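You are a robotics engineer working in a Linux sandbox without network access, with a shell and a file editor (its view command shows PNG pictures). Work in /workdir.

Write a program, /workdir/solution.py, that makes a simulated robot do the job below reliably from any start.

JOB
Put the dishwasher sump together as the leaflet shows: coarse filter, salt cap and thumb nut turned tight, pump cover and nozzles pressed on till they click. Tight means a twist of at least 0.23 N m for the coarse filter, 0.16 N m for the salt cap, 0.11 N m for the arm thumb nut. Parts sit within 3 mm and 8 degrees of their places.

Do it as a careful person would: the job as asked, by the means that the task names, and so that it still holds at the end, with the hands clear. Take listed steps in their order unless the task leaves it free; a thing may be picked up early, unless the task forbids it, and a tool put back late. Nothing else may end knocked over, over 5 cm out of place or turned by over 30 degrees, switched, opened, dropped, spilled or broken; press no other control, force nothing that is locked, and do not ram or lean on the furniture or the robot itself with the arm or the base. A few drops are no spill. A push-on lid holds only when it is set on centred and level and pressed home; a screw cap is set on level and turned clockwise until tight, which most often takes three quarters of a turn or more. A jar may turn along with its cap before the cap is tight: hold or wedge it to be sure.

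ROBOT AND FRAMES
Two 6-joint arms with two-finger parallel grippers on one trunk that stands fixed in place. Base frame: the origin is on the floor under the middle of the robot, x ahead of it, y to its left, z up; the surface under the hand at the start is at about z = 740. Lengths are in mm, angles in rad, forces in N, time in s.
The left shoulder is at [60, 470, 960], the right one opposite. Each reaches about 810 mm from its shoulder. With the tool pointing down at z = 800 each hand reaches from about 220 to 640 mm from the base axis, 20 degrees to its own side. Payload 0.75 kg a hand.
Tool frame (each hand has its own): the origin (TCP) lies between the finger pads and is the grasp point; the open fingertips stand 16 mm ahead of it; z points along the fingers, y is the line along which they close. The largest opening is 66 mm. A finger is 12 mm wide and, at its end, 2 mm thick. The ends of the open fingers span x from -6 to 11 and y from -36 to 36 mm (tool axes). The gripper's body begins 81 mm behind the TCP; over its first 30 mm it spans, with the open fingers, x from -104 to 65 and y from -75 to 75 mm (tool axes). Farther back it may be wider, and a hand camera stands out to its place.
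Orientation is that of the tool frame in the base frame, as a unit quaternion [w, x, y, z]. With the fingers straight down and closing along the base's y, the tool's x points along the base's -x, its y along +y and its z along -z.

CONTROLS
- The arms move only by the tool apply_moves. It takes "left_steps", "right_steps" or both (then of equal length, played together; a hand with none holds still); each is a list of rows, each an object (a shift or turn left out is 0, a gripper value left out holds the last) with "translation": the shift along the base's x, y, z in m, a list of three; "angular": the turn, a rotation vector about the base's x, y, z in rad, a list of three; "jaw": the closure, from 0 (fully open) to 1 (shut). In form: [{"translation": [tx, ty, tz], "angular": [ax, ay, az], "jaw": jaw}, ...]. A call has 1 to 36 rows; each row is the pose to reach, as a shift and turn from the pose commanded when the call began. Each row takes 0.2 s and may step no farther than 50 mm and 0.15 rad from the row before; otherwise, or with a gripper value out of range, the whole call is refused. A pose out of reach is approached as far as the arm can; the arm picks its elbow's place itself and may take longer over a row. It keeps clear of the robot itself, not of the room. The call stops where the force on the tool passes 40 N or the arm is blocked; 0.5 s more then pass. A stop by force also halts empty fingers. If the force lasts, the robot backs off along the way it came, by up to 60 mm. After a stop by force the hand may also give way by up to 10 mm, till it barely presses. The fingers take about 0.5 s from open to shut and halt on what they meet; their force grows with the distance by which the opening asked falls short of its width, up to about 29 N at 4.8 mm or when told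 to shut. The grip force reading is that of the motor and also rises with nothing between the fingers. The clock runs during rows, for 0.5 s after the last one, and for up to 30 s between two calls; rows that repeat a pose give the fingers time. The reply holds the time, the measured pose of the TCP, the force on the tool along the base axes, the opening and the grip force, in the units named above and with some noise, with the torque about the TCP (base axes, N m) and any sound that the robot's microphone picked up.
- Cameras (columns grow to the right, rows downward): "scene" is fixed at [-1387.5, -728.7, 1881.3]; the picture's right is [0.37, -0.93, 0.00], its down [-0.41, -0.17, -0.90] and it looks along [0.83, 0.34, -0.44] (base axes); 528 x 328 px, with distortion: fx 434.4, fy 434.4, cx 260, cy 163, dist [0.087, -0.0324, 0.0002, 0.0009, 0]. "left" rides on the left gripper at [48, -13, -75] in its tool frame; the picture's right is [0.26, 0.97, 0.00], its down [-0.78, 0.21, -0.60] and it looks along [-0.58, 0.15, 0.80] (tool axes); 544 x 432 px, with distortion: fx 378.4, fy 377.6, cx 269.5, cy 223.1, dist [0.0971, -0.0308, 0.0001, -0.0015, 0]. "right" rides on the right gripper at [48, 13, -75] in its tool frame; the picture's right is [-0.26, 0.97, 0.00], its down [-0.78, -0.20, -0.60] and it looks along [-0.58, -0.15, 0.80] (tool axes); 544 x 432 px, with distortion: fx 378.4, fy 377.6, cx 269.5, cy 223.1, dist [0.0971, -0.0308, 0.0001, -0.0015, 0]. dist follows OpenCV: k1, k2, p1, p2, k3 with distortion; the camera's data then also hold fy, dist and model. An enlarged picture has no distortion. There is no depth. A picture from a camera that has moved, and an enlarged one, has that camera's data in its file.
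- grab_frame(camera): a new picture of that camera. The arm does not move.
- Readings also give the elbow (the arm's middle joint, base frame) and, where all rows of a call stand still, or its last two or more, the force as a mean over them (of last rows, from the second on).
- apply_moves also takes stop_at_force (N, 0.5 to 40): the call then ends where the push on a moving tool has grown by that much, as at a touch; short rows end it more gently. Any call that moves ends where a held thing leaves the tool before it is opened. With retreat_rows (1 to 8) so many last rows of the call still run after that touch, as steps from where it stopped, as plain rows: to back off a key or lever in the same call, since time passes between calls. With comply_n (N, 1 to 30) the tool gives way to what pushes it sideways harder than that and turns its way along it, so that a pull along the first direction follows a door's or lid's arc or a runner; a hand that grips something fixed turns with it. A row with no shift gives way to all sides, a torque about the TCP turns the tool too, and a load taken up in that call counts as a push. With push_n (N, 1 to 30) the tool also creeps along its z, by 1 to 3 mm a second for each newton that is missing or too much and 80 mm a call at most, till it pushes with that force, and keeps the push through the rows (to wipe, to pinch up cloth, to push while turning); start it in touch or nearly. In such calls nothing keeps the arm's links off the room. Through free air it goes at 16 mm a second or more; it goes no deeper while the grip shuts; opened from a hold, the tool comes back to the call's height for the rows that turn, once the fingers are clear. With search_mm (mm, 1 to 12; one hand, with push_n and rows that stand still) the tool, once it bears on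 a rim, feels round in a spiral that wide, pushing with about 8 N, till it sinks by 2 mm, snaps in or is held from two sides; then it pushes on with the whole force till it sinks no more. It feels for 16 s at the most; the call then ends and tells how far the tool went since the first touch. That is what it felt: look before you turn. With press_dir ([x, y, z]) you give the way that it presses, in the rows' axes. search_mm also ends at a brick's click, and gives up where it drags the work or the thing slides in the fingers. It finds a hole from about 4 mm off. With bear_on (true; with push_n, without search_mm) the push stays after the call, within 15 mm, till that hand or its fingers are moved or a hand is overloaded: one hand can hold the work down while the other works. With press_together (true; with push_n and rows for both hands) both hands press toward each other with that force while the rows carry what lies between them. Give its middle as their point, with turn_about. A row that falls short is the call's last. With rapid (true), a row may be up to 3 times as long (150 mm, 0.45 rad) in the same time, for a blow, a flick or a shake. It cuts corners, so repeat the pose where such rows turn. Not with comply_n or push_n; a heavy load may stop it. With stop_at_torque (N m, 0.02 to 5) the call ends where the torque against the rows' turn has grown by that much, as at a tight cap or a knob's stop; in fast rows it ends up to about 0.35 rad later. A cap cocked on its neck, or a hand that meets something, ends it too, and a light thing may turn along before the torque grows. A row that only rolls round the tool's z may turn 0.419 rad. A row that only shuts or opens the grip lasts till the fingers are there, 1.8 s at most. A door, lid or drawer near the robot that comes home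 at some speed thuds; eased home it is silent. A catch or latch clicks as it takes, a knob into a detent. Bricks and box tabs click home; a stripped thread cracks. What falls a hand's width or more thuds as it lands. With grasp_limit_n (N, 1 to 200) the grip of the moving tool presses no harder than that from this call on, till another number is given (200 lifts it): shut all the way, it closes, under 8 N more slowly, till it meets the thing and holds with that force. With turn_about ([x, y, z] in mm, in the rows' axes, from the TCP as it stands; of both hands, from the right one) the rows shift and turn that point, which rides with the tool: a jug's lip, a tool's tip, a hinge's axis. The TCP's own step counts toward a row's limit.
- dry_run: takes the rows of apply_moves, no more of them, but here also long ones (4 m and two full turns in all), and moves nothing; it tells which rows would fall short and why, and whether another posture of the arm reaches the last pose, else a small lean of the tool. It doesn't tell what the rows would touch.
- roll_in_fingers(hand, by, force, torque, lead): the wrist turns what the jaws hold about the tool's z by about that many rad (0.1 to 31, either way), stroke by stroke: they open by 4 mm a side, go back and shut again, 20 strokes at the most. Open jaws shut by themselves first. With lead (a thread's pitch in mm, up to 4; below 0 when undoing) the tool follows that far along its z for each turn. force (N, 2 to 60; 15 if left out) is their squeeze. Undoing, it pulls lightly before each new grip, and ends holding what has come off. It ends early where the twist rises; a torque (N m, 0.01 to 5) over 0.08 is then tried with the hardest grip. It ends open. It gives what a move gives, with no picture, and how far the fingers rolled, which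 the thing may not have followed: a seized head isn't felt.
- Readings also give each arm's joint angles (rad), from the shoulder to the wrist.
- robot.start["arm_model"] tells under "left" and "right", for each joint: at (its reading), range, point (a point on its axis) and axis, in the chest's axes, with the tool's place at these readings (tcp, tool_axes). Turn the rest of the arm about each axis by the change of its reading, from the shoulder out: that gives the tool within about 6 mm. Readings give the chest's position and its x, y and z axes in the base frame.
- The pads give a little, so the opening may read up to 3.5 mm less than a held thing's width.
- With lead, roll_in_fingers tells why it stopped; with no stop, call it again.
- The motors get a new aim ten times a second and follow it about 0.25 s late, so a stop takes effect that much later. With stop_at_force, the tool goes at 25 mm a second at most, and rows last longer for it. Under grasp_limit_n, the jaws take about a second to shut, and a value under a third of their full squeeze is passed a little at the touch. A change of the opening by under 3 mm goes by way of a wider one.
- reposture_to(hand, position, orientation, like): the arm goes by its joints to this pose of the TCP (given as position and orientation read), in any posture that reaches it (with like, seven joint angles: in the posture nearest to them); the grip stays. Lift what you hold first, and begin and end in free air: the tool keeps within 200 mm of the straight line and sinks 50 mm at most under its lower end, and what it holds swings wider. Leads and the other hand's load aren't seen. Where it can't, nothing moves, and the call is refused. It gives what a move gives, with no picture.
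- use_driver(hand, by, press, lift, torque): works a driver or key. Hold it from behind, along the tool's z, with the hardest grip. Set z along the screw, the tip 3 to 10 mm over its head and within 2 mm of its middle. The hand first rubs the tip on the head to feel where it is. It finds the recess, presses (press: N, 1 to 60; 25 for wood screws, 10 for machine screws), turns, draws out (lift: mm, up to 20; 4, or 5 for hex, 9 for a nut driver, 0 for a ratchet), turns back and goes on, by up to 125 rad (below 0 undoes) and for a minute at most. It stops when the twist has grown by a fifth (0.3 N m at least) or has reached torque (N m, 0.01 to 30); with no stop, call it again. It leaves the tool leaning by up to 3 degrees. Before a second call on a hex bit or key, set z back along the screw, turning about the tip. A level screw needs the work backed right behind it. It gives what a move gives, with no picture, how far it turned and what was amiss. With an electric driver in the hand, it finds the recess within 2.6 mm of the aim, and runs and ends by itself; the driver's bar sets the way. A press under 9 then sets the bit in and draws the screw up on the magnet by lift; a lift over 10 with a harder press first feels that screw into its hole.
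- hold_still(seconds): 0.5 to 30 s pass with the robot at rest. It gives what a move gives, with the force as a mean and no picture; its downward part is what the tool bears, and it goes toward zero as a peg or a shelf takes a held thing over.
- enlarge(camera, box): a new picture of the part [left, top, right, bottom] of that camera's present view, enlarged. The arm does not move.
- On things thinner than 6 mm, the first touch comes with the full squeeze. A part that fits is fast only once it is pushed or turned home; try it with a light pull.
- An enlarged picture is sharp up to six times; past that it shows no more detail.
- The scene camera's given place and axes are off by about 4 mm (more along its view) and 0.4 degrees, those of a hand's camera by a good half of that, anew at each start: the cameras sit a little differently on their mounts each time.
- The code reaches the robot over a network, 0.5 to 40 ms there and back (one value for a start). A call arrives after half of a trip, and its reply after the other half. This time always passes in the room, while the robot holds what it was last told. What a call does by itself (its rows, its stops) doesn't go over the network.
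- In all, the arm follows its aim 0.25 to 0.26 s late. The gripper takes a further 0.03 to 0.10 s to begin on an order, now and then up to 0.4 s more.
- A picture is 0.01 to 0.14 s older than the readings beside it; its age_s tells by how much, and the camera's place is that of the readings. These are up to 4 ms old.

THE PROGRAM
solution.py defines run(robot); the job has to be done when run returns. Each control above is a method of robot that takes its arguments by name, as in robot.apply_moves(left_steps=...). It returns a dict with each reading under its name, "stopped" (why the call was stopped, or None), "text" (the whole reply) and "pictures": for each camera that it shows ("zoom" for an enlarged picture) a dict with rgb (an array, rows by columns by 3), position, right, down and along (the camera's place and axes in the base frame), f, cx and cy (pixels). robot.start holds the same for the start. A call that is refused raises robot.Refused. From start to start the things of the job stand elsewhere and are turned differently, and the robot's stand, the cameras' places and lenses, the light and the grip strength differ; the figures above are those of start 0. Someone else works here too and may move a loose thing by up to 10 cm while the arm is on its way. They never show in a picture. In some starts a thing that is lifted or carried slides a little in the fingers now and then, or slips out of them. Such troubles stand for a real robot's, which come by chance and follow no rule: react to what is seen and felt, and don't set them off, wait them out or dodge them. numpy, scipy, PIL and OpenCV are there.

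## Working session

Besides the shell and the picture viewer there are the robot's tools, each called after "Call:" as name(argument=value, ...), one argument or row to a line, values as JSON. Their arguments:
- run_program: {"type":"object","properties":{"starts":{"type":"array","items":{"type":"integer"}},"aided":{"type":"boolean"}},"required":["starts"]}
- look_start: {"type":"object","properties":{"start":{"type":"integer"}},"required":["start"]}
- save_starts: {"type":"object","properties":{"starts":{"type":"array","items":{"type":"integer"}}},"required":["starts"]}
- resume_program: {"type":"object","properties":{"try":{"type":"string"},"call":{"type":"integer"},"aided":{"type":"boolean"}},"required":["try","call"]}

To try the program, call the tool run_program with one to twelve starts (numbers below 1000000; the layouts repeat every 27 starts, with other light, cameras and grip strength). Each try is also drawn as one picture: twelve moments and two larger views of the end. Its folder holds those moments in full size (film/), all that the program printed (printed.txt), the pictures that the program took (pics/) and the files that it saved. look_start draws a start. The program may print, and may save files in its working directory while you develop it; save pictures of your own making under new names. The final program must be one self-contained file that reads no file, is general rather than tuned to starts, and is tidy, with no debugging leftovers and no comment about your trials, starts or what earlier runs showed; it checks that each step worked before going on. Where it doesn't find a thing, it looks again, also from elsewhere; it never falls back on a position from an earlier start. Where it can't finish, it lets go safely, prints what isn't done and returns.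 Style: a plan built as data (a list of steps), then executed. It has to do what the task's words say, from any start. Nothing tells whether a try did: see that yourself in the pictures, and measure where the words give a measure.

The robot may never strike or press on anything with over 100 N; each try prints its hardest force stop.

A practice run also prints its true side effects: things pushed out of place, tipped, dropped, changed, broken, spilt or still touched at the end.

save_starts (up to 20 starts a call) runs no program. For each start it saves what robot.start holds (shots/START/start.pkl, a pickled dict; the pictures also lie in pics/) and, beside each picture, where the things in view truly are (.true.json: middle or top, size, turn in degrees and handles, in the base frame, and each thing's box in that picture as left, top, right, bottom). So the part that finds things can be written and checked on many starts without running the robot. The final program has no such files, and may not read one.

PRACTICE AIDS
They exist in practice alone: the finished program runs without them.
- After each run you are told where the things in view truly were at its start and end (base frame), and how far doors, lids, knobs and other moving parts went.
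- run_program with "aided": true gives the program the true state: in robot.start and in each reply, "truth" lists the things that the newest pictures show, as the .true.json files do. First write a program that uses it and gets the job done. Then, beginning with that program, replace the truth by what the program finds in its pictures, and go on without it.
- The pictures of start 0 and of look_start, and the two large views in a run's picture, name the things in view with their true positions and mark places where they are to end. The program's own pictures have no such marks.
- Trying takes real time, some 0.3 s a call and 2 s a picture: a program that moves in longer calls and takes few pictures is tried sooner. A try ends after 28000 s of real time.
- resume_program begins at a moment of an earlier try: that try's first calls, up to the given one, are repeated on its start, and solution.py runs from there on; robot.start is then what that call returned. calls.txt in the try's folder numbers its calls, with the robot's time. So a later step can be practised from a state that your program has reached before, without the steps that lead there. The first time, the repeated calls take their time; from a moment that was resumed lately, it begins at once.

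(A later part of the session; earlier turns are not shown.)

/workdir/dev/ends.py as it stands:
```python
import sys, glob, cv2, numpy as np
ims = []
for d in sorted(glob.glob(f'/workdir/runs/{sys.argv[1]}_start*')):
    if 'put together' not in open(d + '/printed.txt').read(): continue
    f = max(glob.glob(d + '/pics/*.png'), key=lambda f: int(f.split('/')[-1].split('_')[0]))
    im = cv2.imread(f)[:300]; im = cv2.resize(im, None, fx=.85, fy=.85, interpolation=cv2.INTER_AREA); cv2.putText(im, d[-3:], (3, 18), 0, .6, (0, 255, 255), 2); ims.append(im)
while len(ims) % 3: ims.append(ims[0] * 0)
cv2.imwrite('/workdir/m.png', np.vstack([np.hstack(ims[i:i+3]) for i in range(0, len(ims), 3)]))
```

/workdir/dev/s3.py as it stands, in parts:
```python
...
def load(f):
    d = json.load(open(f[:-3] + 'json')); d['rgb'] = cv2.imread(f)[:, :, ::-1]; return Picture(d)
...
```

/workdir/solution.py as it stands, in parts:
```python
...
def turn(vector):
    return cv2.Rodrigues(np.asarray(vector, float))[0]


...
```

Call:
run_program(
  starts=[515,524,525,526,527,528,529,530,531,532,533,534],
  aided=false,
)

```text
start 515: the program ran to its end; ended at 1586 s after 1087 calls; force stops 0; side effects: none; picture: runs/046_start515/film.png
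truly, at the start (base frame, mm): dishwasher sump middle [521.0, -17.0, 798.0], turned -91.0 degrees; sump seal middle [362.0, 111.0, 751.0], turned -101.0 degrees; flat screen middle [524.0, 195.0, 750.0], turned -168.0 degrees; fine filter middle [291.0, 223.0, 769.0], turned 5.0 degrees; pump impeller middle [642.0, 35.0, 753.0], turned -89.0 degrees; bearing ring middle [377.0, -249.0, 744.0], turned 154.0 degrees; spray arm middle [297.0, -70.0, 750.0], turned -88.0 degrees; coarse filter middle [639.0, -230.0, 773.0], turned 1.0 degrees; pump cover middle [523.0, -215.0, 756.0], turned 129.0 degrees; salt cap middle [388.0, 27.0, 750.0], turned -84.0 degrees; arm thumb nut middle [262.0, -282.0, 749.0], turned 22.0 degrees; blue nozzle middle [391.0, 204.0, 747.0], turned 45.0 degrees; orange nozzle middle [401.0, -96.0, 749.0], turned 135.0 degrees; blue nozzle middle [328.0, -275.0, 747.0], turned -87.0 degrees; orange nozzle middle [429.0, -168.0, 749.0], turned 36.0 degrees; seal rest middle [362.0, 111.0, 744.0], turned -101.0 degrees
truly, at the end (base frame, mm): dishwasher sump middle [514.0, -24.0, 798.0], turned -93.0 degrees; flat screen middle [517.0, 43.0, 800.0], turned -93.0 degrees; bearing ring middle [548.0, -36.0, 828.0], turned 3.0 degrees; spray arm middle [547.0, -36.0, 842.0], turned -93.0 degrees; coarse filter middle [510.0, 44.0, 795.0], turned -171.0 degrees; pump cover middle [470.0, -32.0, 802.0], turned 146.0 degrees; salt cap middle [477.0, -108.0, 798.0], turned -67.0 degrees; arm thumb nut middle [547.0, -36.0, 855.0], turned -123.0 degrees; blue nozzle middle [550.0, 24.0, 853.0], turned -158.0 degrees; orange nozzle middle [552.0, 69.0, 855.0], turned 132.0 degrees; orange nozzle middle [543.0, -142.0, 855.0], turned 26.0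 degrees; yellow baby bottle middle [400.0, -355.0, 796.0], turned -90.0 degrees; outlet pipe middle [310.0, 355.0, 777.0], turned -90.0 degrees; dip tube middle [395.0, 397.0, 774.0], turned -90.0 degrees; bottle teat middle [315.0, -418.0, 758.0], turned -90.0 degrees; bottle teat middle [315.0, -486.0, 758.0], turned -90.0 degrees
The sump is put together.

start 524: the program ran to its end; ended at 1627 s after 1097 calls; force stops 0; side effects: none; picture: runs/046_start524/film.png
truly, at the start (base frame, mm): dishwasher sump middle [532.0, 76.0, 798.0], turned -95.0 degrees; sump seal middle [396.0, 235.0, 751.0], turned -101.0 degrees; flat screen middle [558.0, 303.0, 750.0], turned -95.0 degrees; fine filter middle [306.0, 325.0, 769.0], turned 12.0 degrees; pump impeller middle [434.0, -91.0, 753.0], turned -34.0 degrees; bearing ring middle [257.0, 28.0, 744.0], turned -84.0 degrees; spray arm middle [322.0, 88.0, 750.0], turned -87.0 degrees; coarse filter middle [553.0, -173.0, 773.0], turned -62.0 degrees; pump cover middle [330.0, -105.0, 756.0], turned -64.0 degrees; salt cap middle [684.0, -184.0, 750.0], turned 43.0 degrees; arm thumb nut middle [392.0, 47.0, 749.0], turned -16.0 degrees; blue nozzle middle [456.0, 381.0, 747.0], turned 30.0 degrees; orange nozzle middle [625.0, 228.0, 749.0], turned -129.0 degrees; blue nozzle middle [368.0, -195.0, 747.0], turned -123.0 degrees; orange nozzle middle [471.0, -156.0, 749.0], turned -89.0 degrees; yellow baby bottle middle [400.0, -255.0, 796.0], turned -90.0 degrees
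truly, at the end (base frame, mm): dishwasher sump middle [523.0, 70.0, 798.0], turned -96.0 degrees; flat screen middle [530.0, 137.0, 800.0], turned -97.0 degrees; fine filter middle [522.0, 139.0, 779.0], turned 6.0 degrees; spray arm middle [555.0, 56.0, 842.0], turned -98.0 degrees; coarse filter middle [522.0, 139.0, 795.0], turned 116.0 degrees; pump cover middle [478.0, 65.0, 802.0], turned -40.0 degrees; salt cap middle [481.0, -12.0, 798.0], turned 78.0 degrees; arm thumb nut middle [555.0, 57.0, 855.0], turned 6.0 degrees; blue nozzle middle [564.0, 116.0, 853.0], turned -83.0 degrees; orange nozzle middle [571.0, 161.0, 855.0], turned -97.0 degrees; blue nozzle middle [546.0, -3.0, 853.0], turned 39.0 degrees; orange nozzle middle [540.0, -48.0, 855.0], turned -36.0 degrees; outlet pipe middle [310.0, 455.0, 777.0], turned -90.0 degrees; trap cup middle [393.0, 417.0, 764.0], turned -90.0 degrees; dip tube middle [395.0, 497.0, 774.0], turned -90.0 degrees; bottle teat middle [315.0, -386.0, 758.0], turned -90.0 degrees
The sump is put together.

start 525: the program ran to its end; ended at 1773 s after 1197 calls; force stops 0; side effects: none; picture: runs/046_start525/film.png
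truly, at the start (base frame, mm): dishwasher sump middle [575.0, 85.0, 798.0], turned -90.0 degrees; sump seal middle [417.0, 319.0, 751.0], turned -63.0 degrees; flat screen middle [634.0, 285.0, 750.0], turned -75.0 degrees; fine filter middle [440.0, 40.0, 769.0], turned -25.0 degrees; pump impeller middle [557.0, -101.0, 753.0], turned -85.0 degrees; bearing ring middle [324.0, -76.0, 744.0], turned -175.0 degrees; spray arm middle [369.0, 126.0, 750.0], turned -92.0 degrees; coarse filter middle [648.0, -165.0, 773.0], turned 75.0 degrees; pump cover middle [530.0, -172.0, 756.0], turned 179.0 degrees; salt cap middle [445.0, -130.0, 750.0], turned -90.0 degrees; arm thumb nut middle [305.0, 86.0, 749.0], turned -79.0 degrees; blue nozzle middle [412.0, -42.0, 747.0], turned 143.0 degrees; blue nozzle middle [503.0, -106.0, 747.0], turned 161.0 degrees; orange nozzle middle [359.0, -198.0, 749.0], turned -72.0 degrees; yellow baby bottle middle [450.0, -255.0, 796.0], turned -90.0 degrees; bottle teat middle [365.0, -250.0, 758.0], turned -90.0 degrees
truly, at the end (base frame, mm): dishwasher sump middle [553.0, 97.0, 798.0], turned -92.0 degrees; flat screen middle [555.0, 164.0, 800.0], turned -92.0 degrees; fine filter middle [547.0, 165.0, 779.0], turned -3.0 degrees; spray arm middle [586.0, 86.0, 842.0], turned 86.0 degrees; coarse filter middle [546.0, 165.0, 795.0], turned -27.0 degrees; pump cover middle [508.0, 88.0, 802.0], turned -162.0 degrees; salt cap middle [518.0, 12.0, 798.0], turned -61.0 degrees; arm thumb nut middle [586.0, 86.0, 855.0], turned -23.0 degrees; blue nozzle middle [582.0, 26.0, 853.0], turned 160.0 degrees; orange nozzle middle [580.0, -20.0, 855.0], turned 132.0 degrees; blue nozzle middle [590.0, 145.0, 853.0], turned -141.0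 degrees; orange nozzle middle [593.0, 191.0, 855.0], turned -41.0 degrees; outlet pipe middle [360.0, 455.0, 777.0], turned -90.0 degrees; trap cup middle [443.0, 417.0, 764.0], turned -90.0 degrees; bottle teat middle [365.0, -386.0, 758.0], turned -90.0 degrees; dip tube middle [445.0, 497.0, 774.0], turned -90.0 degrees
The sump is put together.

start 526: the program ran to its end; ended at 1748 s after 1165 calls; force stops 0; side effects: none; picture: runs/046_start526/film.png
truly, at the start (base frame, mm): dishwasher sump middle [565.0, 8.0, 798.0], turned -96.0 degrees; sump seal middle [401.0, 192.0, 751.0], turned -64.0 degrees; flat screen middle [541.0, 212.0, 750.0], turned -97.0 degrees; fine filter middle [374.0, 74.0, 769.0], turned -71.0 degrees; pump impeller middle [434.0, -26.0, 753.0], turned 116.0 degrees; bearing ring middle [293.0, -264.0, 744.0], turned -108.0 degrees; spray arm middle [299.0, -9.0, 750.0], turned -89.0 degrees; coarse filter middle [557.0, -174.0, 773.0], turned -29.0 degrees; pump cover middle [621.0, -281.0, 756.0], turned 60.0 degrees; salt cap middle [404.0, -198.0, 750.0], turned -26.0 degrees; arm thumb nut middle [529.0, -249.0, 749.0], turned -115.0 degrees; orange nozzle middle [376.0, -118.0, 749.0], turned 77.0 degrees; blue nozzle middle [424.0, -291.0, 747.0], turned 51.0 degrees; orange nozzle middle [386.0, -280.0, 749.0], turned -10.0 degrees; seal rest middle [401.0, 192.0, 744.0], turned -64.0 degrees; trap cup middle [393.0, 317.0, 764.0], turned -90.0 degrees
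truly, at the end (base frame, mm): dishwasher sump middle [551.0, -12.0, 798.0], turned -104.0 degrees; flat screen middle [568.0, 54.0, 800.0], turned -103.0 degrees; bearing ring middle [582.0, -29.0, 828.0], turned 90.0 degrees; spray arm middle [582.0, -29.0, 842.0], turned -101.0 degrees; coarse filter middle [560.0, 56.0, 795.0], turned -178.0 degrees; pump cover middle [506.0, -11.0, 802.0], turned 157.0 degrees; salt cap middle [500.0, -88.0, 798.0], turned -28.0 degrees; arm thumb nut middle [582.0, -30.0, 855.0], turned -2.0 degrees; blue nozzle middle [593.0, 30.0, 853.0], turned 18.0 degrees; orange nozzle middle [601.0, 75.0, 855.0], turned 108.0 degrees; orange nozzle middle [562.0, -133.0, 855.0], turned 60.0 degrees; yellow baby bottle middle [400.0, -355.0, 796.0], turned -90.0 degrees; outlet pipe middle [310.0, 355.0, 777.0], turned -90.0 degrees; dip tube middle [395.0, 397.0, 774.0], turned -90.0 degrees; bottle teat middle [315.0, -418.0, 758.0], turned -90.0 degrees; trap cup middle [393.0, 317.0, 764.0], turned -90.0 degrees
The sump is put together.

start 527: the program ran to its end; ended at 1590 s after 1107 calls; force stops 0; side effects: none; picture: runs/046_start527/film.png
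truly, at the start (base frame, mm): dishwasher sump middle [535.0, -95.0, 798.0], turned -55.0 degrees; sump seal middle [442.0, 148.0, 751.0], turned -101.0 degrees; flat screen middle [584.0, 141.0, 750.0], turned 21.0 degrees; fine filter middle [319.0, 152.0, 769.0], turned 44.0 degrees; pump impeller middle [648.0, -316.0, 753.0], turned 0.0 degrees; bearing ring middle [370.0, -54.0, 744.0], turned 31.0 degrees; spray arm middle [301.0, -42.0, 750.0], turned -86.0 degrees; coarse filter middle [574.0, -320.0, 773.0], turned -98.0 degrees; pump cover middle [455.0, -284.0, 756.0], turned -94.0 degrees; salt cap middle [352.0, -278.0, 750.0], turned -100.0 degrees; arm thumb nut middle [279.0, -244.0, 749.0], turned 156.0 degrees; blue nozzle middle [439.0, 211.0, 747.0], turned 17.0 degrees; blue nozzle middle [519.0, -276.0, 747.0], turned 68.0 degrees; orange nozzle middle [363.0, 48.0, 749.0], turned 61.0 degrees; yellow baby bottle middle [400.0, -405.0, 796.0], turned -90.0 degrees; green baby bottle middle [485.0, -405.0, 796.0], turned -90.0 degrees
truly, at the end (base frame, mm): dishwasher sump middle [530.0, -98.0, 798.0], turned -55.0 degrees; flat screen middle [491.0, -42.0, 800.0], turned -55.0 degrees; spray arm middle [563.0, -87.0, 842.0], turned -56.0 degrees; coarse filter middle [484.0, -47.0, 795.0], turned 168.0 degrees; pump cover middle [499.0, -131.0, 802.0], turned -79.0 degrees; salt cap middle [553.0, -186.0, 798.0], turned -105.0 degrees; arm thumb nut middle [563.0, -86.0, 855.0], turned -50.0 degrees; orange nozzle middle [622.0, -175.0, 855.0], turned -138.0 degrees; yellow baby bottle middle [400.0, -405.0, 796.0], turned -90.0 degrees; dip tube middle [395.0, 347.0, 774.0], turned -90.0 degrees; upturned half bowl middle [460.0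, 485.0, 793.0], turned -90.0 degrees; bottle teat middle [315.0, -400.0, 758.0], turned -90.0 degrees; bottle teat middle [315.0, -468.0, 758.0], turned -90.0 degrees; green baby bottle middle [485.0, -405.0, 796.0], turned -90.0 degrees; bottle teat middle [315.0, -536.0, 758.0], turned -90.0 degrees; yellow collar middle [410.0, -520.0, 749.0], turned -90.0 degrees
The sump is put together.

start 528: the program ran to its end; ended at 1551 s after 1050 calls; force stops 0; side effects: none; picture: runs/046_start528/film.png
truly, at the start (base frame, mm): dishwasher sump middle [507.0, -78.0, 798.0], turned -92.0 degrees; sump seal middle [364.0, 149.0, 751.0], turned -62.0 degrees; flat screen middle [527.0, 155.0, 750.0], turned 93.0 degrees; fine filter middle [355.0, 51.0, 769.0], turned 13.0 degrees; spray arm middle [647.0, -96.0, 750.0], turned 91.0 degrees; coarse filter middle [650.0, -279.0, 773.0], turned 118.0 degrees; pump cover middle [474.0, -290.0, 756.0], turned -55.0 degrees; salt cap middle [358.0, -303.0, 750.0], turned 84.0 degrees; arm thumb nut middle [353.0, -74.0, 749.0], turned 57.0 degrees; orange nozzle middle [385.0, -6.0, 749.0], turned 175.0 degrees; blue nozzle middle [536.0, -297.0, 747.0], turned -74.0 degrees; seal rest middle [364.0, 149.0, 744.0], turned -62.0 degrees; yellow baby bottle middle [400.0, -405.0, 796.0], turned -90.0 degrees; green baby bottle middle [485.0, -405.0, 796.0], turned -90.0 degrees; trap cup middle [393.0, 267.0, 764.0], turned -90.0 degrees; pink baby bottle middle [570.0, -405.0, 796.0], turned -90.0 degrees
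truly, at the end (base frame, mm): dishwasher sump middle [488.0, -86.0, 798.0], turned -92.0 degrees; flat screen middle [490.0, -18.0, 800.0], turned -93.0 degrees; pump impeller middle [444.0, -94.0, 799.0], turned -61.0 degrees; spray arm middle [522.0, -96.0, 842.0], turned 90.0 degrees; coarse filter middle [483.0, -17.0, 795.0], turned -48.0 degrees; pump cover middle [444.0, -94.0, 802.0], turned -37.0 degrees; salt cap middle [453.0, -170.0, 798.0], turned 72.0 degrees; arm thumb nut middle [522.0, -97.0, 855.0], turned 64.0 degrees; orange nozzle middle [521.0, -202.0, 855.0], turned -155.0 degrees; yellow baby bottle middle [400.0, -405.0, 796.0], turned -90.0 degrees; upturned half bowl middle [460.0, 485.0, 793.0], turned -90.0 degrees; bottle teat middle [315.0, -468.0, 758.0], turned -90.0 degrees; green baby bottle middle [485.0, -405.0, 796.0], turned -90.0 degrees; bottle teat middle [315.0, -536.0, 758.0], turned -90.0 degrees; yellow collar middle [410.0, -520.0, 749.0], turned -90.0 degrees; trap cup middle [393.0, 267.0, 764.0], turned -90.0 degrees
The sump is put together.

start 529: the program ran to its end; ended at 1904 s after 1314 calls; force stops 0; side effects: none; picture: runs/046_start529/film.png
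truly, at the start (base frame, mm): dishwasher sump middle [612.0, -102.0, 798.0], turned 96.0 degrees; sump seal middle [506.0, 109.0, 751.0], turned -82.0 degrees; flat screen middle [633.0, 96.0, 750.0], turned -91.0 degrees; fine filter middle [331.0, 156.0, 769.0], turned -4.0 degrees; pump impeller middle [468.0, -106.0, 753.0], turned -135.0 degrees; bearing ring middle [485.0, -309.0, 744.0], turned 78.0 degrees; spray arm middle [394.0, -87.0, 750.0], turned -95.0 degrees; coarse filter middle [710.0, -381.0, 773.0], turned -21.0 degrees; pump cover middle [568.0, -320.0, 756.0], turned 142.0 degrees; salt cap middle [384.0, -312.0, 750.0], turned -80.0 degrees; arm thumb nut middle [367.0, -387.0, 749.0], turned 145.0 degrees; blue nozzle middle [428.0, 112.0, 747.0], turned 168.0 degrees; orange nozzle middle [650.0, -333.0, 749.0], turned 68.0 degrees; blue nozzle middle [470.0, 26.0, 747.0], turned 144.0 degrees; orange nozzle middle [640.0, -380.0, 749.0], turned -80.0 degrees; yellow baby bottle middle [450.0, -455.0, 796.0], turned -90.0 degrees
truly, at the end (base frame, mm): dishwasher sump middle [578.0, -102.0, 798.0], turned 93.0 degrees; flat screen middle [581.0, -170.0, 800.0], turned 93.0 degrees; fine filter middle [589.0, -169.0, 779.0], turned -42.0 degrees; spray arm middle [544.0, -94.0, 842.0], turned -88.0 degrees; coarse filter middle [589.0, -170.0, 795.0], turned 165.0 degrees; pump cover middle [622.0, -90.0, 802.0], turned 155.0 degrees; salt cap middle [606.0, -15.0, 798.0], turned 66.0 degrees; arm thumb nut middle [544.0, -94.0, 855.0], turned -133.0 degrees; orange nozzle middle [547.0, -200.0, 855.0], turned 2.0 degrees; yellow baby bottle middle [450.0, -455.0, 796.0], turned -90.0 degrees; bottle teat middle [365.0, -450.0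, 758.0], turned -90.0 degrees; bottle teat middle [365.0, -518.0, 758.0], turned -90.0 degrees; upturned half bowl middle [510.0, 435.0, 793.0], turned -90.0 degrees; outlet pipe middle [360.0, 255.0, 777.0], turned -90.0 degrees; dip tube middle [445.0, 297.0, 774.0], turned -90.0 degrees; green baby bottle middle [535.0, -455.0, 796.0], turned -90.0 degrees
The sump is put together.

start 530: the program ran to its end; ended at 1582 s after 1099 calls; force stops 0; side effects: none; picture: runs/046_start530/film.png
truly, at the start (base frame, mm): dishwasher sump middle [554.0, 114.0, 798.0], turned -88.0 degrees; sump seal middle [398.0, 258.0, 751.0], turned -94.0 degrees; flat screen middle [553.0, 321.0, 750.0], turned -95.0 degrees; fine filter middle [318.0, 295.0, 769.0], turned -158.0 degrees; pump impeller middle [558.0, -167.0, 753.0], turned 152.0 degrees; bearing ring middle [381.0, 94.0, 744.0], turned 59.0 degrees; spray arm middle [299.0, 92.0, 750.0], turned -95.0 degrees; coarse filter middle [386.0, -31.0, 773.0], turned 1.0 degrees; pump cover middle [713.0, -147.0, 756.0], turned -68.0 degrees; salt cap middle [424.0, -142.0, 750.0], turned -114.0 degrees; arm thumb nut middle [442.0, 101.0, 749.0], turned 168.0 degrees; blue nozzle middle [373.0, 30.0, 747.0], turned 41.0 degrees; orange nozzle middle [320.0, -185.0, 749.0], turned 144.0 degrees; blue nozzle middle [500.0, -107.0, 747.0], turned 63.0 degrees; orange nozzle middle [289.0, 368.0, 749.0], turned -41.0 degrees; yellow baby bottle middle [400.0, -255.0, 796.0], turned -90.0 degrees
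truly, at the end (base frame, mm): dishwasher sump middle [542.0, 123.0, 798.0], turned -92.0 degrees; flat screen middle [544.0, 190.0, 800.0], turned -92.0 degrees; fine filter middle [536.0, 191.0, 779.0], turned -153.0 degrees; spray arm middle [575.0, 112.0, 842.0], turned -89.0 degrees; coarse filter middle [536.0, 191.0, 795.0], turned -161.0 degrees; pump cover middle [497.0, 114.0, 802.0], turned -21.0 degrees; salt cap middle [507.0, 38.0, 798.0], turned 113.0 degrees; arm thumb nut middle [575.0, 111.0, 855.0], turned 165.0 degrees; blue nozzle middle [574.0, 171.0, 853.0], turned 73.0 degrees; orange nozzle middle [578.0, 6.0, 855.0], turned 166.0 degrees; orange nozzle middle [573.0, 217.0, 855.0], turned -41.0 degrees; outlet pipe middle [310.0, 455.0, 777.0], turned -90.0 degrees; trap cup middle [393.0, 417.0, 764.0], turned -90.0 degrees; dip tube middle [395.0, 497.0, 774.0], turned -90.0 degrees; vent insert middle [315.0, -475.0, 749.0], turned -90.0 degrees; trap body middle [485.0, 461.0, 777.0], turned -90.0 degrees
The sump is put together.

start 531: the program ran to its end; ended at 1658 s after 1134 calls; force stops 0; side effects: none; picture: runs/046_start531/film.png
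truly, at the start (base frame, mm): dishwasher sump middle [537.0, -46.0, 798.0], turned 79.0 degrees; sump seal middle [402.0, 167.0, 751.0], turned -99.0 degrees; flat screen middle [539.0, 151.0, 750.0], turned -92.0 degrees; fine filter middle [383.0, 17.0, 769.0], turned -120.0 degrees; pump impeller middle [587.0, -232.0, 753.0], turned -66.0 degrees; bearing ring middle [357.0, -323.0, 744.0], turned -21.0 degrees; spray arm middle [310.0, -55.0, 750.0], turned -90.0 degrees; coarse filter middle [771.0, -320.0, 773.0], turned -66.0 degrees; pump cover middle [666.0, -252.0, 756.0], turned 174.0 degrees; salt cap middle [398.0, -248.0, 750.0], turned 111.0 degrees; arm thumb nut middle [252.0, -88.0, 749.0], turned -40.0 degrees; blue nozzle middle [272.0, -319.0, 747.0], turned 78.0 degrees; orange nozzle middle [509.0, 223.0, 749.0], turned -7.0 degrees; blue nozzle middle [294.0, 251.0, 747.0], turned -143.0 degrees; orange nozzle middle [492.0, -225.0, 749.0], turned 158.0 degrees; seal rest middle [402.0, 167.0, 744.0], turned -99.0 degrees
truly, at the end (base frame, mm): dishwasher sump middle [529.0, -44.0, 798.0], turned 81.0 degrees; flat screen middle [519.0, -110.0, 800.0], turned 81.0 degrees; fine filter middle [527.0, -112.0, 779.0], turned -128.0 degrees; bearing ring middle [496.0, -28.0, 828.0], turned 148.0 degrees; spray arm middle [496.0, -28.0, 842.0], turned -100.0 degrees; coarse filter middle [526.0, -112.0, 795.0], turned -35.0 degrees; pump cover middle [574.0, -40.0, 802.0], turned -134.0 degrees; salt cap middle [573.0, 37.0, 798.0], turned 152.0 degrees; arm thumb nut middle [496.0, -29.0, 855.0], turned -70.0 degrees; orange nozzle middle [515.0, 76.0, 855.0], turned -157.0 degrees; blue nozzle middle [507.0, 31.0, 853.0], turned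 67.0 degrees; orange nozzle middle [478.0, -132.0, 855.0], turned 138.0 degrees; yellow baby bottle middle [400.0, -405.0, 796.0], turned -90.0 degrees; dip tube middle [395.0, 347.0, 774.0], turned -90.0 degrees; upturned half bowl middle [460.0, 485.0, 793.0], turned -90.0 degrees; outlet pipe middle [310.0, 305.0, 777.0], turned -90.0 degrees
The sump is put together.

start 532: the program ran to its end; ended at 1491 s after 1034 calls; force stops 0; side effects: none; picture: runs/046_start532/film.png
truly, at the start (base frame, mm): dishwasher sump middle [507.0, 160.0, 798.0], turned -90.0 degrees; sump seal middle [406.0, 337.0, 751.0], turned -96.0 degrees; flat screen middle [559.0, 364.0, 750.0], turned 110.0 degrees; fine filter middle [299.0, 331.0, 769.0], turned 58.0 degrees; pump impeller middle [549.0, -11.0, 753.0], turned 12.0 degrees; bearing ring middle [384.0, -136.0, 744.0], turned 127.0 degrees; spray arm middle [310.0, 145.0, 750.0], turned -90.0 degrees; coarse filter middle [684.0, -116.0, 773.0], turned 23.0 degrees; pump cover middle [496.0, -134.0, 756.0], turned -98.0 degrees; salt cap middle [438.0, -18.0, 750.0], turned -81.0 degrees; arm thumb nut middle [344.0, -71.0, 749.0], turned 120.0 degrees; orange nozzle middle [342.0, -16.0, 749.0], turned 153.0 degrees; orange nozzle middle [337.0, -136.0, 749.0], turned 53.0 degrees; trap cup middle [393.0, 467.0, 764.0], turned -90.0 degrees; yellow baby bottle middle [400.0, -205.0, 796.0], turned -90.0 degrees; trap body middle [485.0, 511.0, 777.0], turned -90.0 degrees
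truly, at the end (base frame, mm): dishwasher sump middle [503.0, 162.0, 798.0], turned -91.0 degrees; flat screen middle [504.0, 230.0, 800.0], turned -91.0 degrees; fine filter middle [496.0, 230.0, 779.0], turned 58.0 degrees; spray arm middle [537.0, 152.0, 842.0], turned -90.0 degrees; coarse filter middle [496.0, 230.0, 795.0], turned -99.0 degrees; pump cover middle [459.0, 152.0, 803.0], turned 19.0 degrees; salt cap middle [470.0, 76.0, 798.0], turned -41.0 degrees; arm thumb nut middle [537.0, 152.0, 855.0], turned 167.0 degrees; orange nozzle middle [537.0, 258.0, 855.0], turned -179.0 degrees; blue nozzle middle [537.0, 212.0, 853.0], turned -20.0 degrees; orange nozzle middle [537.0, 46.0, 855.0], turned 85.0 degrees; outlet pipe middle [310.0, 505.0, 777.0], turned -90.0 degrees; trap cup middle [393.0, 467.0, 764.0], turned -90.0 degrees; vent insert middle [315.0, -425.0, 749.0], turned -90.0 degrees; dip tube middle [395.0, 547.0, 774.0], turned -90.0 degrees; vent insert middle [315.0, -491.0, 749.0], turned -90.0 degrees
The sump is put together.

start 533: the program ran to its end; ended at 2147 s after 1420 calls; force stops 0; side effects: none; picture: runs/046_start533/film.png
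truly, at the start (base frame, mm): dishwasher sump middle [636.0, -64.0, 798.0], turned -93.0 degrees; sump seal middle [468.0, 166.0, 751.0], turned -89.0 degrees; flat screen middle [657.0, 152.0, 750.0], turned 110.0 degrees; fine filter middle [385.0, 204.0, 769.0], turned -26.0 degrees; pump impeller middle [739.0, -356.0, 753.0], turned -86.0 degrees; bearing ring middle [677.0, -222.0, 744.0], turned -160.0 degrees; spray arm middle [410.0, -55.0, 750.0], turned -90.0 degrees; coarse filter middle [671.0, -322.0, 773.0], turned 88.0 degrees; pump cover middle [544.0, -286.0, 756.0], turned -65.0 degrees; salt cap middle [422.0, -297.0, 750.0], turned 66.0 degrees; arm thumb nut middle [345.0, -58.0, 749.0], turned -43.0 degrees; blue nozzle middle [503.0, -131.0, 747.0], turned 179.0 degrees; orange nozzle middle [485.0, 106.0, 749.0], turned 28.0 degrees; blue nozzle middle [457.0, -35.0, 747.0], turned -96.0 degrees; orange nozzle middle [516.0, -203.0, 749.0], turned -147.0 degrees; outlet pipe middle [410.0, 305.0, 777.0], turned -90.0 degrees
truly, at the end (base frame, mm): dishwasher sump middle [550.0, -80.0, 798.0], turned -99.0 degrees; flat screen middle [560.0, -13.0, 800.0], turned -98.0 degrees; fine filter middle [552.0, -11.0, 779.0], turned -34.0 degrees; bearing ring middle [582.0, -95.0, 828.0], turned -167.0 degrees; spray arm middle [582.0, -95.0, 842.0], turned -98.0 degrees; coarse filter middle [552.0, -11.0, 795.0], turned -4.0 degrees; pump cover middle [505.0, -83.0, 802.0], turned -54.0 degrees; salt cap middle [505.0, -160.0, 798.0], turned 67.0 degrees; arm thumb nut middle [582.0, -95.0, 855.0], turned -54.0 degrees; blue nozzle middle [590.0, -36.0, 853.0], turned 39.0 degrees; blue nozzle middle [573.0, -154.0, 853.0], turned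 -55.0 degrees; orange nozzle middle [566.0, -200.0, 855.0], turned 46.0 degrees; yellow baby bottle middle [500.0, -405.0, 796.0], turned -90.0 degrees; bottle teat middle [415.0, -400.0, 758.0], turned -90.0 degrees; bottle teat middle [415.0, -468.0, 758.0], turned -90.0 degrees; bottle teat middle [415.0, -536.0, 758.0], turned -90.0 degrees
The sump is put together.

start 534: the program ran to its end; ended at 1508 s after 1034 calls; force stops 0; side effects: none; picture: runs/046_start534/film.png
truly, at the start (base frame, mm): dishwasher sump middle [540.0, -80.0, 798.0], turned -88.0 degrees; sump seal middle [413.0, 179.0, 751.0], turned -99.0 degrees; flat screen middle [544.0, 133.0, 750.0], turned -73.0 degrees; fine filter middle [396.0, 52.0, 769.0], turned -123.0 degrees; pump impeller middle [478.0, -242.0, 753.0], turned -91.0 degrees; bearing ring middle [372.0, -64.0, 744.0], turned 73.0 degrees; spray arm middle [290.0, -32.0, 750.0], turned 88.0 degrees; coarse filter middle [571.0, -323.0, 773.0], turned 172.0 degrees; pump cover middle [689.0, -350.0, 756.0], turned 178.0 degrees; salt cap middle [389.0, -208.0, 750.0], turned -53.0 degrees; arm thumb nut middle [293.0, -264.0, 749.0], turned 52.0 degrees; blue nozzle middle [339.0, -131.0, 747.0], turned -69.0 degrees; orange nozzle middle [338.0, 244.0, 749.0], turned 17.0 degrees; blue nozzle middle [376.0, -22.0, 747.0], turned -170.0 degrees; orange nozzle middle [369.0, -308.0, 749.0], turned 136.0 degrees; trap cup middle [393.0, 267.0, 764.0], turned -90.0 degrees
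truly, at the end (base frame, mm): dishwasher sump middle [524.0, -92.0, 798.0], turned -89.0 degrees; flat screen middle [523.0, -25.0, 800.0], turned -89.0 degrees; fine filter middle [515.0, -24.0, 779.0], turned -140.0 degrees; bearing ring middle [558.0, -102.0, 828.0], turned 66.0 degrees; spray arm middle [558.0, -102.0, 842.0], turned 91.0 degrees; coarse filter middle [515.0, -24.0, 795.0], turned 66.0 degrees; pump cover middle [480.0, -103.0, 802.0], turned -150.0 degrees; salt cap middle [494.0, -179.0, 798.0], turned -62.0 degrees; arm thumb nut middle [558.0, -102.0, 855.0], turned 64.0 degrees; orange nozzle middle [555.0, 4.0, 855.0], turned -102.0 degrees; blue nozzle middle [556.0, -42.0, 853.0], turned 171.0 degrees; orange nozzle middle [560.0, -208.0, 855.0], turned 88.0 degrees; yellow baby bottle middle [400.0, -405.0, 796.0], turned -90.0 degrees; upturned half bowl middle [460.0, 485.0, 793.0], turned -90.0 degrees; dip tube middle [395.0, 347.0, 774.0], turned -90.0 degrees; outlet pipe middle [310.0, 305.0, 777.0], turned -90.0 degrees
The sump is put together.
```

```bash
cd /workdir && cmp solution.py runs/046_start534/solution.py && python3 dev/ends.py 046 && python3 - <<'E'
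import numpy as np, math
# start: sump (x, y, yaw), then visible parts (name, x, y, z, yaw)
E = {
515: ((514,-24,-93), [('screen',517,43,800,-93),('arm',547,-36,842,-93),('coarse',510,44,795,0),('cover',470,-32,802,0),('salt',477,-108,798,0),('nut',547,-36,855,0),('blue',550,24,853,0),('orange',552,69,855,0),('orange',543,-142,855,0)]),
524: ((523,70,-96), [('screen',530,137,800,-97),('arm',555,56,842,-98),('coarse',522,139,795,0),('cover',478,65,802,0),('salt',481,-12,798,0),('nut',555,57,855,0),('blue',564,116,853,0),('orange',571,161,855,0),('blue',546,-3,853,0),('orange',540,-48,855,0)]),
525: ((553,97,-92), [('screen',555,164,800,-92),('arm',586,86,842,86),('coarse',546,165,795,0),('cover',508,88,802,0),('salt',518,12,798,0),('nut',586,86,855,0),('blue',582,26,853,0),('orange',580,-20,855,0),('blue',590,145,853,0),('orange',593,191,855,0)]),
526: ((551,-12,-104), [('screen',568,54,800,-103),('arm',582,-29,842,-101),('coarse',560,56,795,0),('cover',506,-11,802,0),('salt',500,-88,798,0),('nut',582,-30,855,0),('blue',593,30,853,0),('orange',601,75,855,0),('orange',562,-133,855,0)]),
527: ((530,-98,-55), [('screen',491,-42,800,-55),('arm',563,-87,842,-56),('coarse',484,-47,795,0),('cover',499,-131,802,0),('salt',553,-186,798,0),('nut',563,-86,855,0),('orange',622,-175,855,0)]),
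528: ((488,-86,-92), [('screen',490,-18,800,-93),('arm',522,-96,842,90),('coarse',483,-17,795,0),('cover',444,-94,802,0),('salt',453,-170,798,0),('nut',522,-97,855,0),('orange',521,-202,855,0)]),
529: ((578,-102,93), [('screen',581,-170,800,93),('arm',544,-94,842,-88),('coarse',589,-170,795,0),('cover',622,-90,802,0),('salt',606,-15,798,0),('nut',544,-94,855,0),('orange',547,-200,855,0)]),
530: ((542,123,-92), [('screen',544,190,800,-92),('arm',575,112,842,-89),('coarse',536,191,795,0),('cover',497,114,802,0),('salt',507,38,798,0),('nut',575,111,855,0),('blue',574,171,853,0),('orange',578,6,855,0),('orange',573,217,855,0)]),
531: ((529,-44,81), [('screen',519,-110,800,81),('arm',496,-28,842,-100),('coarse',526,-112,795,0),('cover',574,-40,802,0),('salt',573,37,798,0),('nut',496,-29,855,0),('orange',515,76,855,0),('blue',507,31,853,0),('orange',478,-132,855,0)]),
532: ((503,162,-91), [('screen',504,230,800,-91),('arm',537,152,842,-90),('coarse',496,230,795,0),('cover',459,152,803,0),('salt',470,76,798,0),('nut',537,152,855,0),('orange',537,258,855,0),('blue',537,212,853,0),('orange',537,46,855,0)]),
533: ((550,-80,-99), [('screen',560,-13,800,-98),('arm',582,-95,842,-98),('coarse',552,-11,795,0),('cover',505,-83,802,0),('salt',505,-160,798,0),('nut',582,-95,855,0),('blue',590,-36,853,0),('blue',573,-154,853,0),('orange',566,-200,855,0)]),
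534: ((524,-92,-89), [('screen',523,-25,800,-89),('arm',558,-102,842,91),('coarse',515,-24,795,0),('cover',480,-103,802,0),('salt',494,-179,798,0),('nut',558,-102,855,0),('orange',555,4,855,0),('blue',556,-42,853,0),('orange',560,-208,855,0)]),
}
import importlib.util, sys
spec = importlib.util.spec_from_file_location('solution', '/workdir/solution.py'); m = importlib.util.module_from_spec(spec); sys.modules['solution'] = m; spec.loader.exec_module(m)
seat = dict(screen=(-68, 0), arm=m.SPINDLE, nut=m.SPINDLE, coarse=m.FILTER_NECK, cover=m.PUMP_WELL, salt=m.SALT_NECK)
for n, ((x, y, a), parts) in E.items():
    R = m.turn((0, 0, math.radians(a)))[:2, :2]; arm = [p for p in parts if p[0] == 'arm'][0]; off = []
    for k, px, py, pz, yaw in parts:
        off.append(abs(math.dist((px, py), arm[1:3]) - (m.INNER_PEG if k == 'blue' else m.OUTER_PEG)) if k in ('blue', 'orange') else math.dist(R.T @ (px - x, py - y), seat[k]))
    print(n, 'worst offset %.1f mm' % max(off), 'arm turn', (arm[4] - a + 90) % 180 - 90, 'screen turn', parts[0][4] - a)
E
for d in runs/046_*; do echo -n "$(basename $d): $(cat $d/printed.txt) | "; done
```

```text
515 worst offset 1.1 mm arm turn 0 screen turn 0
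524 worst offset 1.2 mm arm turn -2 screen turn -1
525 worst offset 1.4 mm arm turn -2 screen turn 0
526 worst offset 1.0 mm arm turn 3 screen turn 1
527 worst offset 0.9 mm arm turn -1 screen turn 0
528 worst offset 1.2 mm arm turn 2 screen turn -1
529 worst offset 0.8 mm arm turn -1 screen turn 0
530 worst offset 1.0 mm arm turn 3 screen turn 0
531 worst offset 1.5 mm arm turn -1 screen turn 0
532 worst offset 0.8 mm arm turn 1 screen turn 0
533 worst offset 0.9 mm arm turn 1 screen turn 1
534 worst offset 1.0 mm arm turn 0 screen turn 0
046_start515: The sump is put together. | 046_start524: The sump is put together. | 046_start525: The sump is put together. | 046_start526: The sump is put together. | 046_start527: The sump is put together. | 046_start528: The sump is put together. | 046_start529: The sump is put together. | 046_start530: The sump is put together. | 046_start531: The sump is put together. | 046_start532: The sump is put together. | 046_start533: The sump is put together. | 046_start534: The sump is put together. | 
```

View /workdir/m.png

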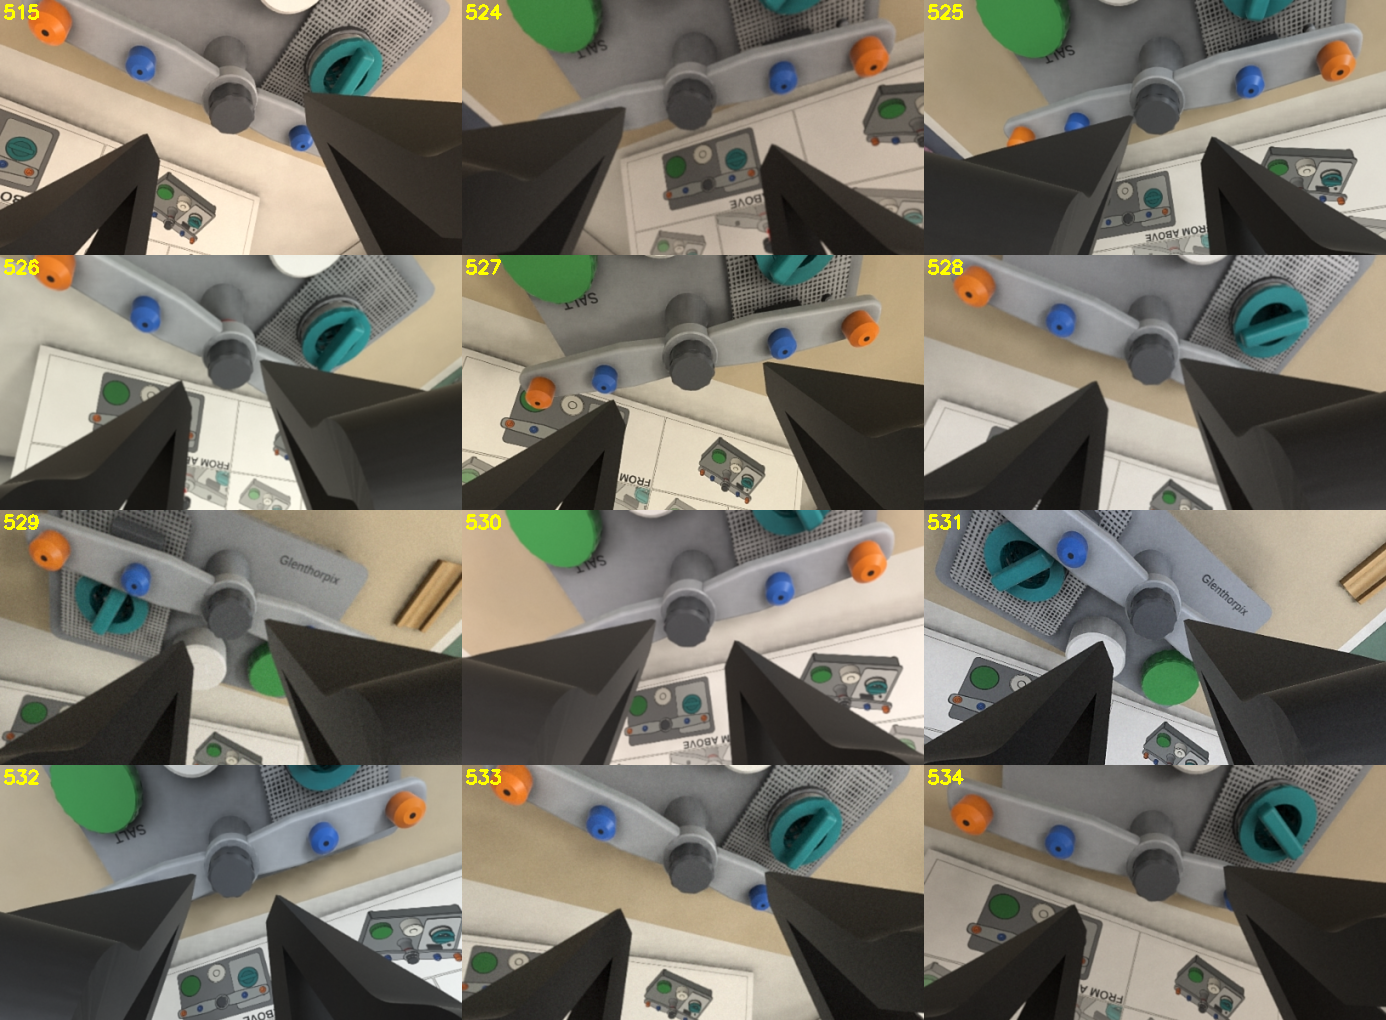

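View /workdir/runs/046_start533/film.png

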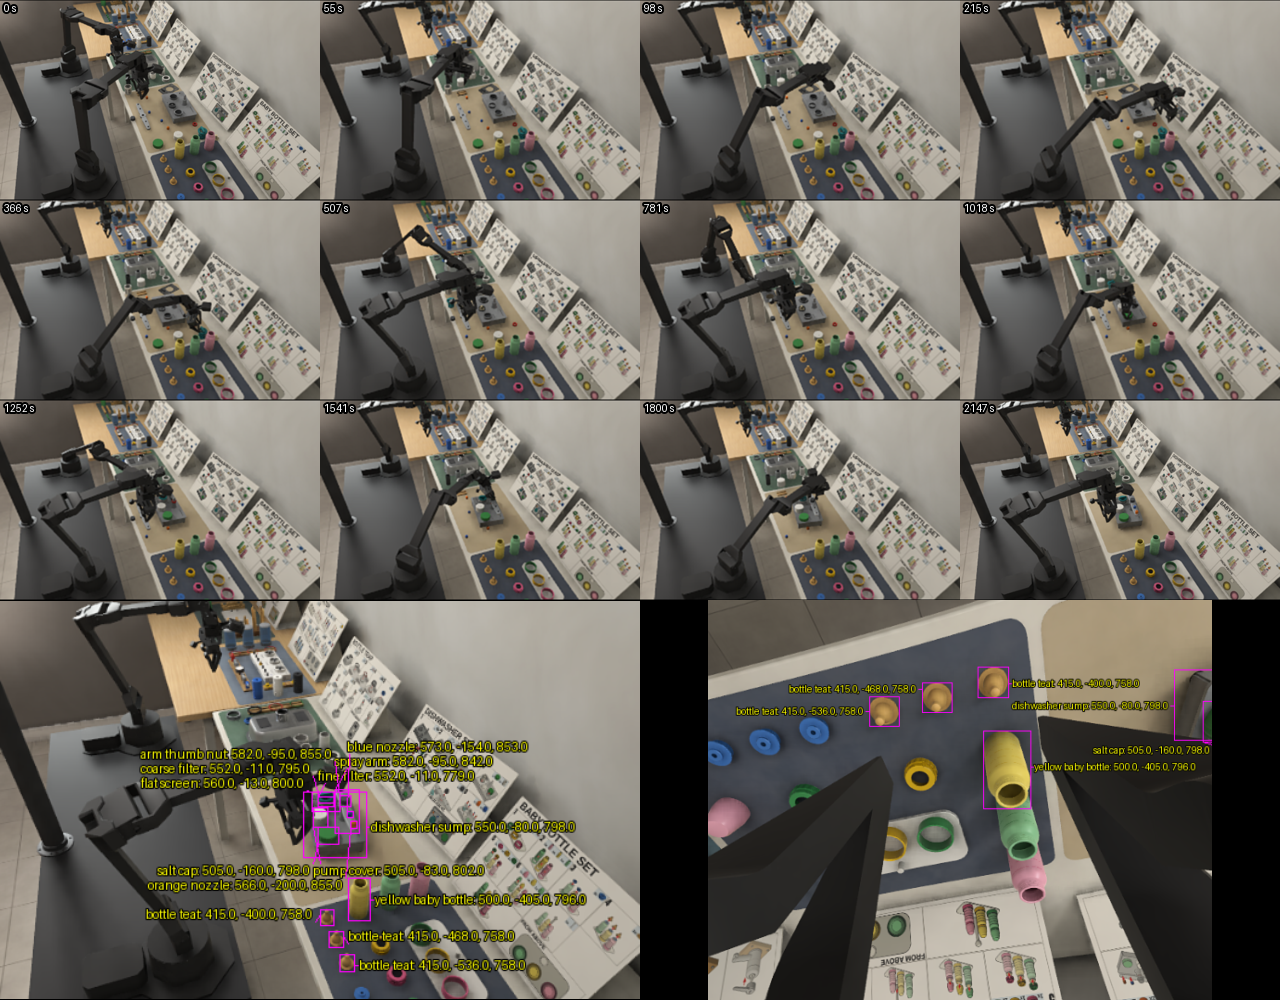

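```bash
cd /workdir && cat > dev/s4.py <<'E'
import glob, json, cv2, numpy as np
rows = []
for d in sorted(glob.glob('/workdir/runs/046_*')):
    fs = sorted(glob.glob(d + '/pics/*.png'), key=lambda f: int(f.split('/')[-1].split('_')[0]))[3:]
    high = [json.load(open(f[:-3] + 'json'))['position'][2] > 1045 and 'zoom' not in f for f in fs]
    k, hits = 30, []
    while k < len(fs) - 5:
        if all(high[k:k + 5]):
            e = k
            while e < len(fs) and high[e]: e += 1
            hits.append((k, e)); k = e
        k += 1
    print(d[-3:], [(fs[a].split('/')[-1], b - a) for a, b in hits])
    for a, b in hits:
        ims = []
        for f in fs[a - 5:a] + fs[b:b + 1]:
            im = cv2.resize(cv2.imread(f), (218, 173), interpolation=cv2.INTER_AREA); cv2.putText(im, d[-3:] + ' ' + f.split('/')[-1][:-4], (3, 12), 0, .4, (0, 0, 255), 1); ims.append(im)
        rows.append(np.hstack(ims))
for i in range(0, len(rows), 8): cv2.imwrite(f'/workdir/r{i // 8}.png', np.vstack(rows[i:i + 8]))
print(len(rows))
E
python3 dev/s4.py; ls r?.png
```

```text
515 []
524 []
525 [('1177_right.png', 7)]
526 [('287_right.png', 7)]
527 []
528 [('515_right.png', 7)]
529 []
530 []
531 []
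532 []
533 [('1343_left.png', 7)]
534 [('591_right.png', 7)]
5
r0.png
```

View /workdir/r0.png

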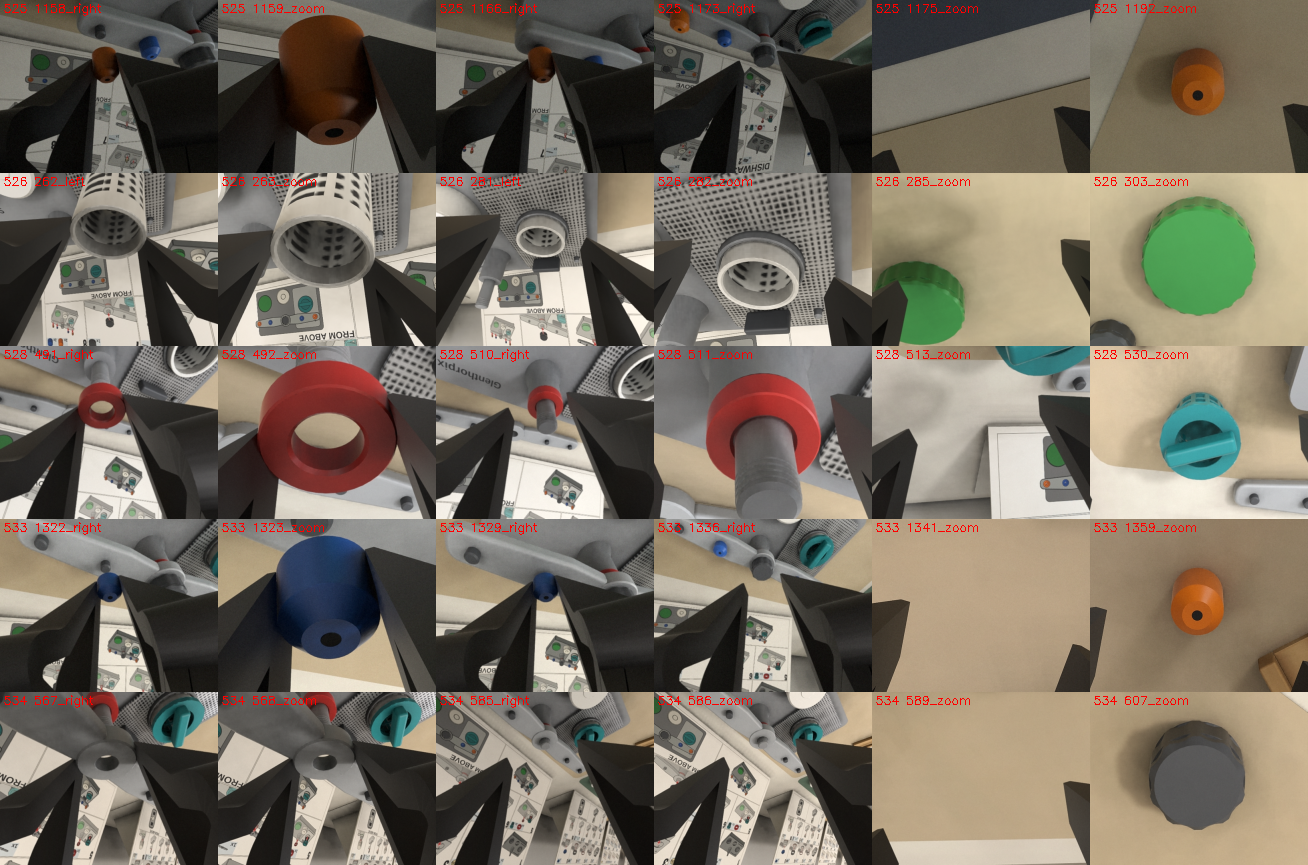

